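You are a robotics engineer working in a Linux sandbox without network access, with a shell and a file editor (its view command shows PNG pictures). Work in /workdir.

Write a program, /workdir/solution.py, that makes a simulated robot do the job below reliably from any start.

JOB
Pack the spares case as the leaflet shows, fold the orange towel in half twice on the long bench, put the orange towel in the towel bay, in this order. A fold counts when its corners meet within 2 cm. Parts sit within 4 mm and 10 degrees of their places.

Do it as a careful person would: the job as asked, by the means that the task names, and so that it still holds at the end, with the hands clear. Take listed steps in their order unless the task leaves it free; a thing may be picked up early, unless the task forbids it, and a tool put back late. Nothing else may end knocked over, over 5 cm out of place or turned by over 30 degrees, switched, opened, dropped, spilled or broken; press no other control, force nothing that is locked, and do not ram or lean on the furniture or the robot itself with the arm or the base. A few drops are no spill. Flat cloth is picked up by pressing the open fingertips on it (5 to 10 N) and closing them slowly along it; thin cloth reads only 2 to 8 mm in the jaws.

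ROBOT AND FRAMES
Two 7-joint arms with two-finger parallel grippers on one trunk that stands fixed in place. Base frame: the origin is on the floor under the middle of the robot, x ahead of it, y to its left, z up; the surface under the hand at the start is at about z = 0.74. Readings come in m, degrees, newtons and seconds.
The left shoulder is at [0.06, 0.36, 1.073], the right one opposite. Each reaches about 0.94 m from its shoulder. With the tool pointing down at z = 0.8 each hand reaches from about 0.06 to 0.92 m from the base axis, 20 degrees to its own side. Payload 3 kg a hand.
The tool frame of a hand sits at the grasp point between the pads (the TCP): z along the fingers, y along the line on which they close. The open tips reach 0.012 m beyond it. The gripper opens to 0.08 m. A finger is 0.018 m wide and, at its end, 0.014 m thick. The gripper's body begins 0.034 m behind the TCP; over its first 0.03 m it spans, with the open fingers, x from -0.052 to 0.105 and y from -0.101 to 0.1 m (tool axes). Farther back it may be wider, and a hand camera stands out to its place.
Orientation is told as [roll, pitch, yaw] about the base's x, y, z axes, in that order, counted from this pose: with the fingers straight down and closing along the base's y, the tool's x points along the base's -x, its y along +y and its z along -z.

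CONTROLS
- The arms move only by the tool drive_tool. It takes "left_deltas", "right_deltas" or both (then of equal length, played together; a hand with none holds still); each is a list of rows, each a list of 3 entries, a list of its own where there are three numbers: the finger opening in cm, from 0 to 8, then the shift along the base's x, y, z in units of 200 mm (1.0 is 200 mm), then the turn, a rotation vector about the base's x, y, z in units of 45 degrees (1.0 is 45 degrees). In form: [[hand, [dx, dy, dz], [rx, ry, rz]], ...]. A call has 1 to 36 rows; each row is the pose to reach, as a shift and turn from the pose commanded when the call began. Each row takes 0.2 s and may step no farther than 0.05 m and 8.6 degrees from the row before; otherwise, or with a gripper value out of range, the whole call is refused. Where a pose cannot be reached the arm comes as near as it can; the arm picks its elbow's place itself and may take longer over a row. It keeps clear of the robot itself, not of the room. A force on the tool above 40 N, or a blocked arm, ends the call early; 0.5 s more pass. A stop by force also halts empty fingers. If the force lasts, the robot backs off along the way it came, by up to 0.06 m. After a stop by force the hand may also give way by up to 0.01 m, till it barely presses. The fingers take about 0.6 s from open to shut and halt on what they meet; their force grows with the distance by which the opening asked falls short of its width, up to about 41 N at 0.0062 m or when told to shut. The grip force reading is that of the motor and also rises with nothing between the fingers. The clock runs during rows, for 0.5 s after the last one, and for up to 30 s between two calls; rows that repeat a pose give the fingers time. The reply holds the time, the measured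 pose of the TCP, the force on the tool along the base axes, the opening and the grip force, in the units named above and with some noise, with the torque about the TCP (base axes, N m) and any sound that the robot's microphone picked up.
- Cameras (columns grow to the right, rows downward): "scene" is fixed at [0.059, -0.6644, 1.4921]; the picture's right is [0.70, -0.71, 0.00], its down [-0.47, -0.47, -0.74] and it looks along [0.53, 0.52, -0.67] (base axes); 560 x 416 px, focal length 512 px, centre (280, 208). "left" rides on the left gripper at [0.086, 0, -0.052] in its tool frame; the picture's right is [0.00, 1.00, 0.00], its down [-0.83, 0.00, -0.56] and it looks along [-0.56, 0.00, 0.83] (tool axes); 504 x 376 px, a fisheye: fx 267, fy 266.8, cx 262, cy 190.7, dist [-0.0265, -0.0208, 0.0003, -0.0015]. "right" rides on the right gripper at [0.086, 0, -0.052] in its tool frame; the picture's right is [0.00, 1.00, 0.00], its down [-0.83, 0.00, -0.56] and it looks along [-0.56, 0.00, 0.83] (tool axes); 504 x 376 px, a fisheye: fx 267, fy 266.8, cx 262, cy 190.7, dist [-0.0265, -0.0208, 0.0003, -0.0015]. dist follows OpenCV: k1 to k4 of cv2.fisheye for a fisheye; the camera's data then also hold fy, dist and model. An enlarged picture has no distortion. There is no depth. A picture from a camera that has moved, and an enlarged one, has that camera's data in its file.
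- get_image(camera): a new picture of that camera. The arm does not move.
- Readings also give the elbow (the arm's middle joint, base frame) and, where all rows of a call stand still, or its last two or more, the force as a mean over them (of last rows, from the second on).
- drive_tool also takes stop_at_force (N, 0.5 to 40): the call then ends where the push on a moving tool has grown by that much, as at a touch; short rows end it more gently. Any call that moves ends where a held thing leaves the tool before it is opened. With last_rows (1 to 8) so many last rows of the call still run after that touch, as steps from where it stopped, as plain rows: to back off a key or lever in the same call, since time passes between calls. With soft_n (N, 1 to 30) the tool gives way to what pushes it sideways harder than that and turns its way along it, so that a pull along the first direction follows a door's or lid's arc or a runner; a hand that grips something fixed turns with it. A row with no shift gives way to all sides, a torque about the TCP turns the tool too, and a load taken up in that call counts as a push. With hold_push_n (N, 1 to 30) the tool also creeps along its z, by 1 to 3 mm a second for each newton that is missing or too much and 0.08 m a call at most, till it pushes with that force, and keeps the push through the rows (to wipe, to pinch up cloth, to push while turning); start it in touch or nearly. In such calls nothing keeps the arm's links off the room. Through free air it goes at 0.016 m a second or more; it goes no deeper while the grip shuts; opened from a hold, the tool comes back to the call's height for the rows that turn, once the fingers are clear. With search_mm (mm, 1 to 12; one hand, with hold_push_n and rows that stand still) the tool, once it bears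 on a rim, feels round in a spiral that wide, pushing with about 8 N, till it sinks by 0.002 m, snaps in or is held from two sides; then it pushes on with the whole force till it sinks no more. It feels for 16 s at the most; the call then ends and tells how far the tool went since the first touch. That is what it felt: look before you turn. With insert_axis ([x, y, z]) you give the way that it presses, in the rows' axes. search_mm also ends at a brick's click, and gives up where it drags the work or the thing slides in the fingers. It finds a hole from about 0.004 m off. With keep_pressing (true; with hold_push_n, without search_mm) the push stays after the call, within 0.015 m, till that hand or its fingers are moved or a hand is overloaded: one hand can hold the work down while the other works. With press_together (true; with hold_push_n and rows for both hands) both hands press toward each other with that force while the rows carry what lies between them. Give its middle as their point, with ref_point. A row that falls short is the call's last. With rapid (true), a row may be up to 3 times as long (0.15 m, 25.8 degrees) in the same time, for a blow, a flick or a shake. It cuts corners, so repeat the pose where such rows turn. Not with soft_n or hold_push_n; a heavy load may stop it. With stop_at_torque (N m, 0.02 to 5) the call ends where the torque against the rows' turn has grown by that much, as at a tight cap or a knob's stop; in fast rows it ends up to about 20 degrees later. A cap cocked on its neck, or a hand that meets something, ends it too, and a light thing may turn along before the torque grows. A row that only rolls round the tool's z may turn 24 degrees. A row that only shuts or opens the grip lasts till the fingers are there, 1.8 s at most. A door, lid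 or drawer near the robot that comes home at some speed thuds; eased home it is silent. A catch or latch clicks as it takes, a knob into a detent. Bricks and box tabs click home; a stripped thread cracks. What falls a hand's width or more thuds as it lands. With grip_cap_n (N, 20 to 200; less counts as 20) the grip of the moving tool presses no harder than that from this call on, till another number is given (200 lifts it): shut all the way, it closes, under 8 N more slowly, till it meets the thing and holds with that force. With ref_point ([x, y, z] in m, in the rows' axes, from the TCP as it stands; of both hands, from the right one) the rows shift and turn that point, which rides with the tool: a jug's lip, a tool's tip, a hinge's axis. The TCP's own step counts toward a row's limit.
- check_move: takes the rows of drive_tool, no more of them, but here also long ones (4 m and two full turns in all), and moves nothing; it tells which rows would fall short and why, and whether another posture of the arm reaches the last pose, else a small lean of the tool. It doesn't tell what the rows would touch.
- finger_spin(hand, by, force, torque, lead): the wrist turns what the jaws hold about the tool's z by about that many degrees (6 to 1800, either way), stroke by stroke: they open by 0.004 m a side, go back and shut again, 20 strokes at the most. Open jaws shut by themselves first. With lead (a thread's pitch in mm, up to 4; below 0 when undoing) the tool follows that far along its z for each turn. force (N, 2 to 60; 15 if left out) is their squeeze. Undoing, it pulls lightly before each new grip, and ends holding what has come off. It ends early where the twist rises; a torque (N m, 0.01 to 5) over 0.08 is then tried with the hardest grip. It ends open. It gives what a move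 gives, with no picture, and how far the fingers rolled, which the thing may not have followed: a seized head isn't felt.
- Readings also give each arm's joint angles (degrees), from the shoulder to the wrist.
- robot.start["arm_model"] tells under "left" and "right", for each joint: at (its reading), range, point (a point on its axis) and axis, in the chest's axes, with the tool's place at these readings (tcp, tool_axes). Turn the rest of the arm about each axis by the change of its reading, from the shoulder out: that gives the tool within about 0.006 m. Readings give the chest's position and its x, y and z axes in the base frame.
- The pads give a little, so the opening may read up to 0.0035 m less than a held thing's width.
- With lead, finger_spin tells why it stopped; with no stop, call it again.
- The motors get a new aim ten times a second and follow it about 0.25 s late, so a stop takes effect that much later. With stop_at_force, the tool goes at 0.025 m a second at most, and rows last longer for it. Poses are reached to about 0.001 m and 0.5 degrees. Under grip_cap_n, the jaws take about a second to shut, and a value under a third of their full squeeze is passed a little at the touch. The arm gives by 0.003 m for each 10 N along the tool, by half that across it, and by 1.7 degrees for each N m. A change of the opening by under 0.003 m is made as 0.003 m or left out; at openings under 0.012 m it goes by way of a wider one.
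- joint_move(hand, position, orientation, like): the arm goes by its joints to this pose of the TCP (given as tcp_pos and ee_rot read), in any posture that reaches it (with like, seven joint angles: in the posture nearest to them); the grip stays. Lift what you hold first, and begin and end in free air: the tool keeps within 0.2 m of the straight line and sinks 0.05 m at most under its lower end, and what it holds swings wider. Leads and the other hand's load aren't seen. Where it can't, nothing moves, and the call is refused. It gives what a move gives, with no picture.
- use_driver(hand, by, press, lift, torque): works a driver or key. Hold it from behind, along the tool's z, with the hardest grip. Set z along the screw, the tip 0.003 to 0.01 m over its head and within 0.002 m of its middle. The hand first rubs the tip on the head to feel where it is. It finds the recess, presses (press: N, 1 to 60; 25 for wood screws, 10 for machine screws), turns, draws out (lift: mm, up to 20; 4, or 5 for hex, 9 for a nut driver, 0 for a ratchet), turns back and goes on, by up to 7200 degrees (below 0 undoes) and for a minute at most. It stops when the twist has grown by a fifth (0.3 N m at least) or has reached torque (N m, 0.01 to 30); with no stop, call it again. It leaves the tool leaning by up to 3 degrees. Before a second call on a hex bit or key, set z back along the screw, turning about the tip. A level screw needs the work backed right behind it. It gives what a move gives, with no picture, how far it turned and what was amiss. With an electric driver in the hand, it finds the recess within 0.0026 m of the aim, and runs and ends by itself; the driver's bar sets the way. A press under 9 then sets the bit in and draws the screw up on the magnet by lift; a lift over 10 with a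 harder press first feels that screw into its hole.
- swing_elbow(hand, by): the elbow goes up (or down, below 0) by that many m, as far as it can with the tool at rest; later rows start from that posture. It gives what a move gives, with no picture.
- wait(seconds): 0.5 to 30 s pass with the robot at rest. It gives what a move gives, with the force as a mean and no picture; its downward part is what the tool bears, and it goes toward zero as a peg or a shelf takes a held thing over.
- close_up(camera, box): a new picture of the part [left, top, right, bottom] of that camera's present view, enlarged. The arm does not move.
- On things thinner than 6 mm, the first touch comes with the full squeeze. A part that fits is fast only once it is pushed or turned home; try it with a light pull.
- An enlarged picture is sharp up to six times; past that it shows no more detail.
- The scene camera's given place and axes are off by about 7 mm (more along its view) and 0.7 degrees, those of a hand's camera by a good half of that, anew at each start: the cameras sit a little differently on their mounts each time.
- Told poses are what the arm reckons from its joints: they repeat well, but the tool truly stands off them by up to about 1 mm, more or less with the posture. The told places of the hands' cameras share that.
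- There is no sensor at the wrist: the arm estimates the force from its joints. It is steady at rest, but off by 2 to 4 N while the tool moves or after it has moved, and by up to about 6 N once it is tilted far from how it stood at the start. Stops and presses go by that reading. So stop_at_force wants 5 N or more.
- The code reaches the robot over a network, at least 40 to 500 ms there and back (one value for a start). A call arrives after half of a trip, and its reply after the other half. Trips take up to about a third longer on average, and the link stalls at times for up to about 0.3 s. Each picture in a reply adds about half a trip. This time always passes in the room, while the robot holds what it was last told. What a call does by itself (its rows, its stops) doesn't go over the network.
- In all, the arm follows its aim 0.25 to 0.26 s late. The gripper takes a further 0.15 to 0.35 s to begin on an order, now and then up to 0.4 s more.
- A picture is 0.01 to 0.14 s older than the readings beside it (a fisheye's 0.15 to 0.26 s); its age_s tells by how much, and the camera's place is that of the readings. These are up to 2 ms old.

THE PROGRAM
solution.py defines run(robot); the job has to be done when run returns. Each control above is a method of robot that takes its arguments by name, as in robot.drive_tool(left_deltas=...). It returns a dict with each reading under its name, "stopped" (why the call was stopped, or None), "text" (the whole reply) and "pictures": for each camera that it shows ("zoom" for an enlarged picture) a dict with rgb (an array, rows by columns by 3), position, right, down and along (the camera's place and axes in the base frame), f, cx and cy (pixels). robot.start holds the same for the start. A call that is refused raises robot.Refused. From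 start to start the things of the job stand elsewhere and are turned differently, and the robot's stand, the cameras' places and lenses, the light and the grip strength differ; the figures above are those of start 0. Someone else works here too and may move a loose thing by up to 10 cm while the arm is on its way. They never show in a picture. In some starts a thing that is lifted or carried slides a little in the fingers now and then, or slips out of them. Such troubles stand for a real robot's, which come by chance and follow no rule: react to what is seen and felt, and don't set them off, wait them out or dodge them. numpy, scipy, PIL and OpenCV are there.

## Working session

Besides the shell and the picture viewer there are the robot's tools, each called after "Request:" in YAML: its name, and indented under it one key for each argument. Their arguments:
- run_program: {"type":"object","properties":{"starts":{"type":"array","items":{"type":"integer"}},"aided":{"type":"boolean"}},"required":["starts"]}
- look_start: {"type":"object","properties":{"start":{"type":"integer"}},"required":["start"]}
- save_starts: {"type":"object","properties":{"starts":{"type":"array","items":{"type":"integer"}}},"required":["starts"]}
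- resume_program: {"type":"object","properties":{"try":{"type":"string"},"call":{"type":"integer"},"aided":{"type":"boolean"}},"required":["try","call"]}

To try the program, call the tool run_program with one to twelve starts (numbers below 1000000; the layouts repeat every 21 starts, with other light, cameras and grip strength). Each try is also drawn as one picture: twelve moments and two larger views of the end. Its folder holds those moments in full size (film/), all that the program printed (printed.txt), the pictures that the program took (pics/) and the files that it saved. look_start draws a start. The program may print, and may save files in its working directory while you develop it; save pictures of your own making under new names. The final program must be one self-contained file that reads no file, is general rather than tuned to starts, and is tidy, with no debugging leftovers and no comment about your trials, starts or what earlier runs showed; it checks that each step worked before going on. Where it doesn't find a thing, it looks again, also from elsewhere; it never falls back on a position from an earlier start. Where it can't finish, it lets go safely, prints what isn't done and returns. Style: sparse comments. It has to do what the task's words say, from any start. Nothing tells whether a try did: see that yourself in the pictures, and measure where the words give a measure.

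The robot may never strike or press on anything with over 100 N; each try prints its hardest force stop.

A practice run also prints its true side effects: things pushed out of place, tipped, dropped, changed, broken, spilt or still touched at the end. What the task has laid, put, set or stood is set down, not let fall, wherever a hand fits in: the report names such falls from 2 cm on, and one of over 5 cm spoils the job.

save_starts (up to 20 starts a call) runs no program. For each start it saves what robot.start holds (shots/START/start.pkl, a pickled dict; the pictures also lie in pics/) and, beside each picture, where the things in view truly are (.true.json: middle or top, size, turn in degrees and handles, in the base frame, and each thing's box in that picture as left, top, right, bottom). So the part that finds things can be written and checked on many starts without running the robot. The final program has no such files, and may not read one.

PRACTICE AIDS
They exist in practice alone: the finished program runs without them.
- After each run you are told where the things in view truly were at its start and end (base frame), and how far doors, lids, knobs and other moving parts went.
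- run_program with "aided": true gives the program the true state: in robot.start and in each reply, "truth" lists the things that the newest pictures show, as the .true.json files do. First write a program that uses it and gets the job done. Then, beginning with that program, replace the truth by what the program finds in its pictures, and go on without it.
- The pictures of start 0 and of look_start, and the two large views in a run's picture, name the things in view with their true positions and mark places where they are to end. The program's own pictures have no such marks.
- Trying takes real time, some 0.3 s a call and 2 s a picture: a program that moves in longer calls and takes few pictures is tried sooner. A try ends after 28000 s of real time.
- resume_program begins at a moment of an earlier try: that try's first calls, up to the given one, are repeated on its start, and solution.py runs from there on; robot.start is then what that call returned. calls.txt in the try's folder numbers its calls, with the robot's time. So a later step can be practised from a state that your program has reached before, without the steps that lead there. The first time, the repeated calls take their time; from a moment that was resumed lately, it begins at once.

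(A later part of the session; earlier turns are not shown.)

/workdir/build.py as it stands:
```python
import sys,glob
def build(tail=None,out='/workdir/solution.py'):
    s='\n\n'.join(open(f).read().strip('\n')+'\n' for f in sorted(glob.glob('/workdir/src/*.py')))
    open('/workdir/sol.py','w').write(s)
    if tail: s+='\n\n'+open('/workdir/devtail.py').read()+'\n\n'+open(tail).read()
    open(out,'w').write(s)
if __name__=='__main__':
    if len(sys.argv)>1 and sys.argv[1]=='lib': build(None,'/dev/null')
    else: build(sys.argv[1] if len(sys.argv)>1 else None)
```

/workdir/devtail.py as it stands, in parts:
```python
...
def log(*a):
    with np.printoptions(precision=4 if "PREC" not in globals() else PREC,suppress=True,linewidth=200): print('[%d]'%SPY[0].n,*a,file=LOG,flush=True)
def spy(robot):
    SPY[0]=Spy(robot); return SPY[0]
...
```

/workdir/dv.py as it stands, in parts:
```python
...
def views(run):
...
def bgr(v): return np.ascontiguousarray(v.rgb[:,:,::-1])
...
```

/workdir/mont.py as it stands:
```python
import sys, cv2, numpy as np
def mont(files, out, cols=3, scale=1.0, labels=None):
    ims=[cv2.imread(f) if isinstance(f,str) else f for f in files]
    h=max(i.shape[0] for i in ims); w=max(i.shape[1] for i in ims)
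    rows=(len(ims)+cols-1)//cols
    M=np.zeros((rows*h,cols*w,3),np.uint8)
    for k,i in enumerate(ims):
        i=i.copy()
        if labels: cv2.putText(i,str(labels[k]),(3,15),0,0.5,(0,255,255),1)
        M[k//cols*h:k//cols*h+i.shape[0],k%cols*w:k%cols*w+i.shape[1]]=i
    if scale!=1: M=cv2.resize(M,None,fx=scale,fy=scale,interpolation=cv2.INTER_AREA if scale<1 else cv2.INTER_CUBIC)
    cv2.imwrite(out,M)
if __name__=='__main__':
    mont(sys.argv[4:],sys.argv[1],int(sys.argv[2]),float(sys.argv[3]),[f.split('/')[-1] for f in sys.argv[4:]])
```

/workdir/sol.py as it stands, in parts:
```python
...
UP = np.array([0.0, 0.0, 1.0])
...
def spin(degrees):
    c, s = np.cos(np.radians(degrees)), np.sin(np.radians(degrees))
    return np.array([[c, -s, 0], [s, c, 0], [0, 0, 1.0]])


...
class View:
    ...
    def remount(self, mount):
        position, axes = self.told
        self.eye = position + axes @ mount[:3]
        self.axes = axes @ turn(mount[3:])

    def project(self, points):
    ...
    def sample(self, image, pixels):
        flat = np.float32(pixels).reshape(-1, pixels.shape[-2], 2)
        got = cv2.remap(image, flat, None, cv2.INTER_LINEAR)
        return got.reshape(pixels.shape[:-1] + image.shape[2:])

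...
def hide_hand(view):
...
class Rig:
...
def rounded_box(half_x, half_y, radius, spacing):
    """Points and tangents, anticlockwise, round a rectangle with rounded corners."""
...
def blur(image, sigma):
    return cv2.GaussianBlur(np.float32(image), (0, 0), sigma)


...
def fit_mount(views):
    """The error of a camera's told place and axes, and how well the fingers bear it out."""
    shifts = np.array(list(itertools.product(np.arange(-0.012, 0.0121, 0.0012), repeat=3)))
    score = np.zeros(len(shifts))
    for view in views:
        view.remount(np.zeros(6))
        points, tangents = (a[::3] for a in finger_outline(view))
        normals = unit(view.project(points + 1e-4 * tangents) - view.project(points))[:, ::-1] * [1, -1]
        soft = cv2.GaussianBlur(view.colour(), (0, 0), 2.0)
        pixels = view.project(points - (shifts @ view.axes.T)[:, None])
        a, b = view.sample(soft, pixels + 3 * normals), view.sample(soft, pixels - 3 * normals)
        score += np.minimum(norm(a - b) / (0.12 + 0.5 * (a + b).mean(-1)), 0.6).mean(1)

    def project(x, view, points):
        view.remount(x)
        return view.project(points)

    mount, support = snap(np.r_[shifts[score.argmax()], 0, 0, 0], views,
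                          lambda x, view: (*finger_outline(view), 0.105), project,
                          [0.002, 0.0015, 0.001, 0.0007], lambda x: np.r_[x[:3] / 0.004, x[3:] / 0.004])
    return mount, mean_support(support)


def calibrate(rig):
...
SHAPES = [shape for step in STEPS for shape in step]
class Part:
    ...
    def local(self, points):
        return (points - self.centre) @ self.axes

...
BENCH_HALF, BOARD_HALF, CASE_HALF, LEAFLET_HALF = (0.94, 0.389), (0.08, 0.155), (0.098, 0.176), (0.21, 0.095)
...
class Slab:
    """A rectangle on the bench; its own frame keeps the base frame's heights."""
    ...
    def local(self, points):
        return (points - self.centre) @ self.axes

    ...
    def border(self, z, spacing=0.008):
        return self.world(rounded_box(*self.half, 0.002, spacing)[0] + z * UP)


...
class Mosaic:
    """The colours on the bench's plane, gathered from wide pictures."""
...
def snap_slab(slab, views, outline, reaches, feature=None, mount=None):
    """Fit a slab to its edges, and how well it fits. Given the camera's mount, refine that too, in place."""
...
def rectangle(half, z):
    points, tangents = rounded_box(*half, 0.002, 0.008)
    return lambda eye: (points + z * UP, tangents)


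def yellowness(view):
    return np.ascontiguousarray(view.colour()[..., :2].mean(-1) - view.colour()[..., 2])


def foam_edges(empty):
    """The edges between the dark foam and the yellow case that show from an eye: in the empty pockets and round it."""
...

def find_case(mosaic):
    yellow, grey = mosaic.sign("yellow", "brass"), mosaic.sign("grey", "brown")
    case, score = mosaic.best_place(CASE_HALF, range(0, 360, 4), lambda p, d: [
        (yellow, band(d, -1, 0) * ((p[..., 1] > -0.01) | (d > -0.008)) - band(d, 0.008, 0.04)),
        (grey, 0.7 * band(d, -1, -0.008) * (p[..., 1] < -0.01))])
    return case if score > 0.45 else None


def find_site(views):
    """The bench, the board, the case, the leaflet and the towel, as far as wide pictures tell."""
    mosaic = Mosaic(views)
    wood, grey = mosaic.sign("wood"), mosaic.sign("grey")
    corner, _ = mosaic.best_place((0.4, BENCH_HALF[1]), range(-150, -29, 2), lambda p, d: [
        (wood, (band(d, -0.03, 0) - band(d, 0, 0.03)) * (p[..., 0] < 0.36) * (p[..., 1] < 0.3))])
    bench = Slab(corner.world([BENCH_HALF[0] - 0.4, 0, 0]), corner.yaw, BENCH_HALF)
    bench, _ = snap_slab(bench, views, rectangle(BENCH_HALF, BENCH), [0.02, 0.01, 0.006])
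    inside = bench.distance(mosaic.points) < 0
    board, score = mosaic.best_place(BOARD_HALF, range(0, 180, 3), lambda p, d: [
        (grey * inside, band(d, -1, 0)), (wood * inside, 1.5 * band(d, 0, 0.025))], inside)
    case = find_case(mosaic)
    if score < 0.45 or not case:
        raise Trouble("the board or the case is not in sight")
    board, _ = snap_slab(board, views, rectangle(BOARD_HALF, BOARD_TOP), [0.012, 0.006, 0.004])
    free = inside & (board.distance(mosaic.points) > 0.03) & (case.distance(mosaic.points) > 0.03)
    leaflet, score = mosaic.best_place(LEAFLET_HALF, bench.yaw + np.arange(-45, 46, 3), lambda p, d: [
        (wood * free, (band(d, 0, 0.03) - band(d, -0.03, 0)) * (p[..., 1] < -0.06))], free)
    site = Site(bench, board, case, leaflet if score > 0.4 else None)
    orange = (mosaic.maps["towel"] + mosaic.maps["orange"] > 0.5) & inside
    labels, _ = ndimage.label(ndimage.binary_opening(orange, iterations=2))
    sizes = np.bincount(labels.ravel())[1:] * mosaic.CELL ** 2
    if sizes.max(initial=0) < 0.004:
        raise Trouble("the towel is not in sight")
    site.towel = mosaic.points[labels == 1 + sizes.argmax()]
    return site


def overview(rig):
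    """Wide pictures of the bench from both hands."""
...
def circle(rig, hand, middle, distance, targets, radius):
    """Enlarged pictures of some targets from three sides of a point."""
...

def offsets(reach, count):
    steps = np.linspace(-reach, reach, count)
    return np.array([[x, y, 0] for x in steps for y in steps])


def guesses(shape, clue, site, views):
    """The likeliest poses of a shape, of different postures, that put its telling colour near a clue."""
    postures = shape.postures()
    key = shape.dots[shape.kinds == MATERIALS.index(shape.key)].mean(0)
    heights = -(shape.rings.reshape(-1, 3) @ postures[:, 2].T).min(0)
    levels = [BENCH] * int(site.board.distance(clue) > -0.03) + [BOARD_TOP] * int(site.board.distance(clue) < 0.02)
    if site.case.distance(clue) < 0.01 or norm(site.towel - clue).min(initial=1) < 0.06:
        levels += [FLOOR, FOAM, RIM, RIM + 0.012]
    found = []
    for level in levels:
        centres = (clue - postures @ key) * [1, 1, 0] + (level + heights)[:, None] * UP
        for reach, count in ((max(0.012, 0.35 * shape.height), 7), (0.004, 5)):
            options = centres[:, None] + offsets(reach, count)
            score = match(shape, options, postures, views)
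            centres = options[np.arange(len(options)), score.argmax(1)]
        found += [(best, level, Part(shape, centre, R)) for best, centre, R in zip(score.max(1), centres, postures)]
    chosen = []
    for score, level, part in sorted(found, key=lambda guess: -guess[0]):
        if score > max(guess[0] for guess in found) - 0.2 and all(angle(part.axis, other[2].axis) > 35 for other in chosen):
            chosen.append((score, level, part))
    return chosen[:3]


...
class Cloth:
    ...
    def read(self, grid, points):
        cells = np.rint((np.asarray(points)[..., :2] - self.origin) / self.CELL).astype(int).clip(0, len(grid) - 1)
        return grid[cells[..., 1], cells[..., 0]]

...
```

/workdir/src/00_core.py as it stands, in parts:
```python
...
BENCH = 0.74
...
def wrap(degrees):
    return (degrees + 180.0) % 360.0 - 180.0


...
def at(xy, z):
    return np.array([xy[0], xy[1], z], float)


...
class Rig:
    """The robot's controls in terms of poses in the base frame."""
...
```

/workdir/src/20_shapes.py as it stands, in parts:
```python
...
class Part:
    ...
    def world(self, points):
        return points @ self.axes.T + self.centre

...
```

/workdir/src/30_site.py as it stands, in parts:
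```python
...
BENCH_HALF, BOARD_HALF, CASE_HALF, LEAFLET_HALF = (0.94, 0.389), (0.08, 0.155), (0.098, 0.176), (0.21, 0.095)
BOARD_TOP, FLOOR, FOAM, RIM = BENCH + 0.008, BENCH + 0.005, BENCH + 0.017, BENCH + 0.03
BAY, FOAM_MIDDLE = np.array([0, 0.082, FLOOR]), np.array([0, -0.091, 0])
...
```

```bash
cd /workdir && cat > exp_s1.py <<'E'
def run(robot):
    robot=spy(robot); rig=Rig(robot); calibrate(rig); log('mount',rig.mount)
    V=overview(rig); T=robot.T
    try: site=find_site(V)
    except Trouble as e:
        log('FAIL',e); return
    for n,sl,k in (('long bench',site.bench,'top'),('spares board',site.board,'centre'),('yellow spares case',site.case,'centre'),('spares leaflet',site.leaflet,'centre')):
        log(n,sl and (sl.centre-T[n][k])[:2],sl and round(wrap(sl.yaw-T[n]['yaw']),1))
    m=at(site.board.centre,BENCH+.02)+.04*site.bench.axes[:,0]
    vs=circle(rig,'left',m,.4,[m+k*.11*site.board.axes[:,1] for k in (-1,1)],.2)
    site.board,sup=snap_slab(site.board,vs,rectangle(BOARD_HALF,BOARD_TOP),[.008,.004,.002,.0015],mount=rig.mount['left']); log('board',sup)
    m=at(site.case.world(FOAM_MIDDLE),FOAM)
    vs=circle(rig,'right',m,.3,[m],.13)
    site.case,sup=snap_slab(site.case,vs,foam_edges(SHAPES),[.012,.008,.005,.003,.002,.0015],yellowness,mount=rig.mount['right']); log('case',sup,site.case.centre-T['yellow spares case']['centre'],wrap(site.case.yaw-T['yellow spares case']['yaw']))
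    log(time.time()-T0)
E
python3 build.py exp_s1.py
```

```text
(no output)
```

Request:
run_program:
  starts: [15,0,2]
  aided: true

```text
start 15: the program ran to its end; ended at 43 s after 33 calls; force stops 0; side effects: none; picture: runs/051_start15/film.png
truly, at the start (base frame, m): yellow spares case middle [0.858, -0.28, 0.755], turned -118.0 degrees; green grease pot middle [0.264, 0.14, 0.761], turned 101.0 degrees; orange seal pot middle [0.45, 0.052, 0.755], turned 46.0 degrees; blue line spool middle [0.537, 0.216, 0.761], turned -76.0 degrees; teal defog bottle middle [0.414, 0.23, 0.782], turned -98.0 degrees; marker beacon middle [0.471, 0.376, 0.771], turned -22.0 degrees; black valve stopper middle [0.33, 0.158, 0.763], turned -45.0 degrees; brass valve insert middle [0.467, 0.163, 0.76], turned -180.0 degrees; pink mouthpiece middle [0.342, 0.11, 0.767], turned -138.0 degrees; purple torch battery middle [0.4, 0.299, 0.772], turned 90.0 degrees; inflator nipple middle [0.332, 0.228, 0.761], turned 133.0 degrees; orange towel middle [0.683, 0.076, 0.764], its own corners [[0.704, 0.031, 0.743], [0.601, 0.037, 0.753], [0.591, 0.103, 0.771], [0.776, 0.043, 0.748]], 27% lying open; long bench top [1.159, -0.241, 0.74], turned -45.0 degrees; towel bay top [0.931, -0.318, 0.745], turned -118.0 degrees; spares board middle [0.435, 0.209, 0.748], turned -45.0 degrees; spares leaflet middle [0.904, 0.315, 0.873], turned -48.0 degrees
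truly, at the end (base frame, m): yellow spares case middle [0.858, -0.28, 0.755], turned -118.0 degrees; green grease pot middle [0.264, 0.14, 0.761], turned 101.0 degrees; orange seal pot middle [0.45, 0.052, 0.755], turned 46.0 degrees; blue line spool middle [0.537, 0.216, 0.761], turned -76.0 degrees; teal defog bottle middle [0.414, 0.23, 0.782], turned -98.0 degrees; marker beacon middle [0.471, 0.376, 0.771], turned -22.0 degrees; black valve stopper middle [0.33, 0.158, 0.763], turned -45.0 degrees; brass valve insert middle [0.467, 0.163, 0.76], turned -180.0 degrees; pink mouthpiece middle [0.342, 0.11, 0.767], turned -138.0 degrees; purple torch battery middle [0.4, 0.299, 0.772], turned 90.0 degrees; inflator nipple middle [0.332, 0.228, 0.761], turned 133.0 degrees; orange towel middle [0.683, 0.076, 0.764], its own corners [[0.704, 0.031, 0.743], [0.601, 0.037, 0.753], [0.591, 0.103, 0.771], [0.776, 0.043, 0.748]], 27% lying open; long bench top [1.159, -0.241, 0.74], turned -45.0 degrees; towel bay top [0.931, -0.318, 0.745], turned -118.0 degrees; door lever middle [0.529, 0.828, 1.021], turned to -0.0 degrees (shut 0.0, open 40.0); spares board middle [0.435, 0.209, 0.748], turned -45.0 degrees
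truly, parts that move: door lever turns from 0 (shut) to 40 (open) degrees: -0 at the start, -0 to -0 on the way, -0 at the end

start 0: the program ran to its end; ended at 43 s after 33 calls; force stops 0; side effects: none; picture: runs/051_start0/film.png
truly, at the start (base frame, m): yellow spares case middle [0.506, -0.4, 0.755], turned -1.0 degrees; green grease pot middle [0.593, 0.103, 0.76], turned -63.0 degrees; orange seal pot middle [0.496, 0.073, 0.755], turned -178.0 degrees; blue line spool middle [0.37, 0.164, 0.761], turned -5.0 degrees; teal defog bottle middle [0.621, 0.272, 0.782], turned 169.0 degrees; marker beacon middle [0.616, 0.227, 0.779], turned -56.0 degrees; black valve stopper middle [0.495, 0.216, 0.763], turned 56.0 degrees; brass valve insert middle [0.377, 0.246, 0.76], turned 164.0 degrees; pink mouthpiece middle [0.357, 0.077, 0.751], turned -14.0 degrees; purple torch battery middle [0.576, 0.235, 0.78], turned -88.0 degrees; inflator nipple middle [0.557, 0.266, 0.769], turned 177.0 degrees; orange towel middle [0.594, -0.051, 0.761], its own corners [[0.564, -0.093, 0.743], [0.515, -0.004, 0.743], [0.549, 0.007, 0.78], [0.673, -0.165, 0.743]], 29% lying open; long bench top [0.699, -0.64, 0.74], turned -90.0 degrees; towel bay top [0.508, -0.318, 0.745], turned -1.0 degrees; spares board middle [0.513, 0.195, 0.748], turned -88.0 degrees; spares leaflet middle [0.906, -0.201, 0.873], turned -89.0 degrees
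truly, at the end (base frame, m): yellow spares case middle [0.506, -0.4, 0.755], turned -1.0 degrees; green grease pot middle [0.593, 0.103, 0.76], turned -63.0 degrees; orange seal pot middle [0.496, 0.073, 0.755], turned -178.0 degrees; blue line spool middle [0.37, 0.164, 0.761], turned -5.0 degrees; teal defog bottle middle [0.621, 0.272, 0.782], turned 169.0 degrees; marker beacon middle [0.616, 0.227, 0.779], turned -56.0 degrees; black valve stopper middle [0.495, 0.216, 0.763], turned 56.0 degrees; brass valve insert middle [0.377, 0.246, 0.76], turned 164.0 degrees; pink mouthpiece middle [0.357, 0.077, 0.751], turned -14.0 degrees; purple torch battery middle [0.576, 0.235, 0.78], turned -88.0 degrees; inflator nipple middle [0.557, 0.266, 0.769], turned 177.0 degrees; orange towel middle [0.594, -0.051, 0.761], its own corners [[0.564, -0.093, 0.743], [0.515, -0.004, 0.743], [0.549, 0.007, 0.78], [0.673, -0.165, 0.743]], 29% lying open; long bench top [0.699, -0.64, 0.74], turned -90.0 degrees; towel bay top [0.508, -0.318, 0.745], turned -1.0 degrees; spares board middle [0.513, 0.195, 0.748], turned -88.0 degrees

start 2: the program crashed; ended at 16 s after 16 calls; force stops 0; side effects: none; picture: runs/051_start2/film.png
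truly, at the start (base frame, m): yellow spares case middle [0.625, -0.552, 0.755], turned -77.0 degrees; green grease pot middle [0.637, -0.003, 0.761], turned -96.0 degrees; orange seal pot middle [0.484, 0.12, 0.768], turned -47.0 degrees; blue line spool middle [0.442, 0.053, 0.761], turned -91.0 degrees; teal defog bottle middle [0.745, 0.115, 0.754], turned 89.0 degrees; marker beacon middle [0.36, 0.027, 0.751], turned -87.0 degrees; black valve stopper middle [0.604, 0.164, 0.763], turned 3.0 degrees; brass valve insert middle [0.411, 0.196, 0.751], turned -4.0 degrees; pink mouthpiece middle [0.645, 0.091, 0.767], turned -4.0 degrees; purple torch battery middle [0.484, 0.011, 0.78], turned -95.0 degrees; inflator nipple middle [0.596, 0.074, 0.769], turned 119.0 degrees; orange towel middle [0.619, -0.187, 0.765], its own corners [[0.605, -0.237, 0.743], [0.533, -0.166, 0.751], [0.573, -0.106, 0.775], [0.661, -0.272, 0.749]], 26% lying open; long bench top [0.749, -0.74, 0.74], turned -90.0 degrees; towel bay top [0.705, -0.533, 0.745], turned -77.0 degrees; spares board middle [0.552, 0.09, 0.748], turned -91.0 degrees
truly, at the end (base frame, m): yellow spares case middle [0.625, -0.552, 0.755], turned -77.0 degrees; green grease pot middle [0.637, -0.003, 0.761], turned -96.0 degrees; orange seal pot middle [0.484, 0.12, 0.768], turned -47.0 degrees; blue line spool middle [0.442, 0.053, 0.761], turned -91.0 degrees; teal defog bottle middle [0.745, 0.115, 0.754], turned 89.0 degrees; marker beacon middle [0.36, 0.027, 0.751], turned -87.0 degrees; black valve stopper middle [0.604, 0.164, 0.763], turned 3.0 degrees; brass valve insert middle [0.411, 0.196, 0.751], turned -4.0 degrees; pink mouthpiece middle [0.645, 0.091, 0.767], turned -4.0 degrees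; purple torch battery middle [0.484, 0.011, 0.78], turned -95.0 degrees; inflator nipple middle [0.596, 0.074, 0.769], turned 119.0 degrees; orange towel middle [0.619, -0.187, 0.765], its own corners [[0.605, -0.237, 0.743], [0.533, -0.166, 0.751], [0.573, -0.106, 0.775], [0.661, -0.272, 0.749]], 26% lying open; long bench top [0.749, -0.74, 0.74], turned -90.0 degrees; towel bay top [0.705, -0.533, 0.745], turned -77.0 degrees; spares board middle [0.552, 0.09, 0.748], turned -91.0 degrees
Traceback (most recent call last):
  File "solution.py", line 1689, in run
    log(n,sl and (sl.centre-T[n][k])[:2],sl and round(wrap(sl.yaw-T[n]['yaw']),1))
                            ~^^^
KeyError: 'spares leaflet'
```

```bash
cd /workdir && cat runs/051*/log.txt | cut -c1-220
```

```text
[10] mount {'left': array([ 0.0012, -0.0012, -0.0024,  0.    ,  0.    ,  0.    ]), 'right': array([-0.0005,  0.0055,  0.0059, -0.0003,  0.0002, -0.0012])}
[16] long bench [-0.0128  0.0046] -0.2
[16] spares board [-0.0003 -0.0037] 179.7
[16] yellow spares case [ 0.004 -0.01 ] 1.0
[16] spares leaflet [-0.006 -0.009] -1.2
[26] board 0.84124684
[33] case 0.6997397 [-0.0002 -0.0015 -0.755 ] -0.32366713608894315
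[33] 65.07523083686829
[10] mount {'left': array([-0.0013,  0.0029, -0.0069, -0.0007,  0.0005,  0.0002]), 'right': array([-0.0041, -0.    , -0.0047, -0.0001, -0.0008,  0.0003])}
[16] long bench [-0.0142 -0.0001] -0.1
[16] spares board [-0.0007 -0.0017] -179.9
[16] yellow spares case [ 0.022 -0.   ] 2.0
[16] spares leaflet [-0.004 -0.005] -0.1
[26] board 0.858233
[33] case 0.22909813 [ 0.004  -0.0022 -0.755 ] 0.34748842643159605
[33] 74.03859901428223
[10] mount {'left': array([-0.0037, -0.0027, -0.0049, -0.0003,  0.0002,  0.0018]), 'right': array([-0.0011,  0.0026, -0.0033, -0.0003, -0.0001, -0.0009])}
[16] long bench [-0.0058  0.0085] 0.1
[16] spares board [ 0.0024 -0.002 ] -179.5
[16] yellow spares case [ 0.005 -0.008] 1.0
```

```bash
cd /workdir && python3 - <<'E'
s=open('/workdir/src/15_calibrate.py').read()
s=s.replace('''        view.remount(np.zeros(6))
''','''        view.remount(np.zeros(6))
        view.hidden[:] = False
''')
open('/workdir/src/15_calibrate.py','w').write(s)
s=open('/workdir/dv.py').read()
s+='''
def surveyed(run):
    V=views(run); M={}
    for h in sol.SIDE:
        M[h],sup=sol.fit_mount([v for v in V[:6] if v.hand==h])
        for v in V:
            if v.hand==h: v.remount(M[h]); sol.hide_hand(v); v.sup=sup
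    return V,M
'''
open('/workdir/dv.py','w').write(s)
E
python3 build.py lib; cat > tmp/s5.py <<'E'
import sys; sys.path.insert(0,'/workdir')
from dv import *
from sol import *
PAL=dict(wood=(90,130,170),grey=(128,128,128),yellow=(0,255,255),towel=(0,80,200),brown=(30,30,80),blue=(255,60,0),orange=(0,150,255),green=(0,200,0),pink=(200,150,255),red=(0,0,255),teal=(200,200,0),brass=(0,150,150),purple=(200,0,150))
np.set_printoptions(precision=3,suppress=True)
ims=[]
for s in (15,0,2):
    V,M=surveyed(f'/workdir/runs/051_start{s}'); print(M,V[0].sup,V[1].sup); T=V[-1].truth
    m=Mosaic(V[6:10]); site=find_site(V[6:10])
    im=np.uint8(sum(m.maps[n][...,None]*np.array(c) for n,c in PAL.items())); im=cv2.resize(im,None,fx=1.5,fy=1.5)
    for sl in (site.bench,site.board,site.case,site.leaflet):
        for q in sl.border(0,.01) if sl else []: cv2.circle(im,(int((q[1]+1.1)*300),int(q[0]*300)),1,(255,255,255),-1)
    for n,sl,k in (('long bench',site.bench,'top'),('spares board',site.board,'centre'),('yellow spares case',site.case,'centre')):
        print('  ',n,(sl.centre-T[n][k])[:2],round(wrap(sl.yaw-T[n]['yaw']),1),end='')
    print()
    ims.append(np.hstack([im[::-1,::-1]]+[cv2.resize(bgr(v),(523,390)) for v in (V[7],V[9])]))
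cv2.imwrite('tmp/m.png',np.vstack(ims))
E
python3 tmp/s5.py
```

```text
{'left': array([-0.001,  0.003, -0.008, -0.002,  0.001,  0.001]), 'right': array([-0.004,  0.   , -0.004,  0.001, -0.001, -0.004])} 0.79253626 0.77424276
   long bench [-0.014 -0.   ] -0.0   spares board [-0.    -0.001] -179.9   yellow spares case [ 0.022 -0.   ] 2.0
{'left': array([ 0.   , -0.001, -0.002, -0.002,  0.005,  0.001]), 'right': array([-0.001,  0.005,  0.006, -0.003,  0.002, -0.002])} 0.8010096 0.8089065
   long bench [-0.011  0.007] -0.1   spares board [ 0.001 -0.002] 179.7   yellow spares case [ 0.004 -0.01 ] 1.0
{'left': array([-0.002, -0.003, -0.005,  0.001,  0.   ,  0.004]), 'right': array([-0.001,  0.003, -0.004,  0.001, -0.002, -0.001])} 0.8316224 0.8129865
   long bench [-0.007  0.01 ] 0.1   spares board [ 0.002 -0.001] -179.6   yellow spares case [ 0.005 -0.008] 1.0
```

View /workdir/tmp/m.png

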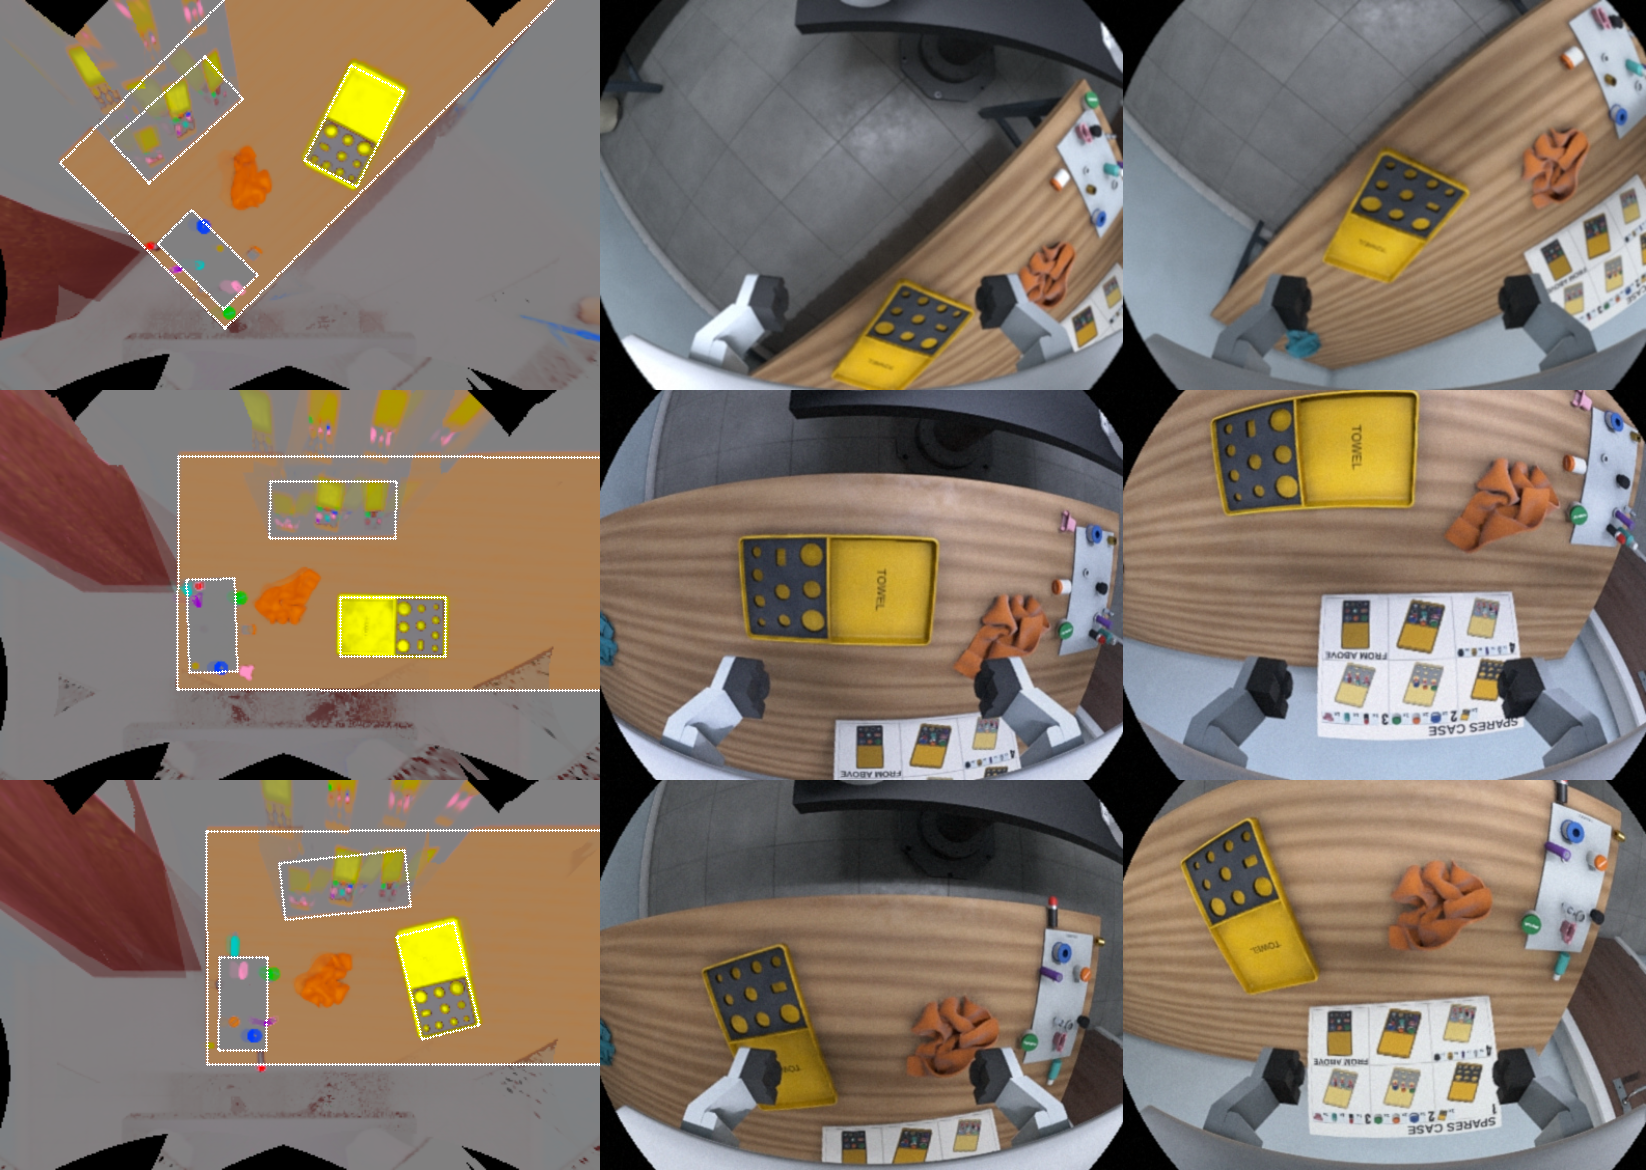

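```bash
cd /workdir && python3 - <<'E'
s=open('/workdir/src/35_survey.py').read()
s=s.replace('''def find_case(mosaic):''','''def offsets(reach, count):
    steps = np.linspace(-reach, reach, count)
    return np.array([[x, y, 0] for x in steps for y in steps])


def fit_case(case, views, empty, reach, mount=None):
    """Search round a rough place of the case for its pockets and fit it to them."""
    outline, shifts, options = foam_edges(empty), offsets(reach, 2 * int(reach / 0.003) + 1), []
    edges = [(view, blur(yellowness(view), 2), *outline(case.local(view.eye))) for view in views]
    for yaw in case.yaw + np.linspace(-250, 250, 9) * reach:
        slab, score = Slab(case.world(FOAM_MIDDLE) - spin(yaw) @ FOAM_MIDDLE, yaw, CASE_HALF), 0
        for view, image, points, tangents in edges:
            for side in (1, -1):
                beside = slab.world(points + side * 0.0025 * np.cross(UP, tangents))[::3]
                score += side * view.sample(image, view.project(beside + shifts[:, None])).sum(1)
        options.append((score.max(), Slab(slab.centre + shifts[score.argmax()], yaw, CASE_HALF)))
    rough = max(options, key=lambda option: option[0])[1]
    return snap_slab(rough, views, outline, [0.005, 0.003, 0.002, 0.0015], yellowness, mount)


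def find_case(mosaic):''')
s=s.replace('''    bench, _ = snap_slab(bench, views, rectangle(BENCH_HALF, BENCH), [0.02, 0.01, 0.006])''','''    points, tangents = rounded_box(*BENCH_HALF, 0.002, 0.01)
    near = (points[:, 0] < 0) & (points[:, 1] < 0.2)
    bench, _ = snap_slab(bench, views, lambda eye: (points[near] + BENCH * UP, tangents[near]), [0.02, 0.01, 0.006])''')
open('/workdir/src/35_survey.py','w').write(s)
s=open('/workdir/src/40_finding.py').read()
a=s.index('def offsets'); b=s.index('def guesses'); s=s[:a]+s[b:]
open('/workdir/src/40_finding.py','w').write(s)
s=open('/workdir/exp_s1.py').read()
s=s.replace("snap_slab(site.case,vs,foam_edges(SHAPES),[.012,.008,.005,.003,.002,.0015],yellowness,mount=rig.mount['right'])","fit_case(site.case,vs,SHAPES,.03,rig.mount['right'])")
s=s.replace("        log(n,sl and","        if n in T: log(n,sl and")
open('/workdir/exp_s1.py','w').write(s)
E
python3 build.py exp_s1.py; cat > tmp/s6.py <<'E'
import sys; sys.path.insert(0,'/workdir')
from dv import *
from sol import *
import time
np.set_printoptions(precision=4,suppress=True)
for s in (15,0):
    V,M=surveyed(f'/workdir/runs/051_start{s}'); T=V[-1].truth; site=find_site(V[6:10]); t=time.time()
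    c,sup=fit_case(site.case,V[-3:],SHAPES,.03,M['right']); print(sup,c.centre-T['yellow spares case']['centre'],c.yaw-T['yellow spares case']['yaw'],time.time()-t,site.bench.centre-T['long bench']['top'])
E
python3 tmp/s6.py
```

```text
0.69297165 [-0.0011  0.0004 -0.755 ] 360.3145541116719 0.43404603004455566 [-0.0142  0.0002 -0.74  ]
0.69646657 [-0.0002 -0.0015 -0.755 ] -0.3328234575166731 0.5107622146606445 [-0.0108  0.0068 -0.74  ]
```

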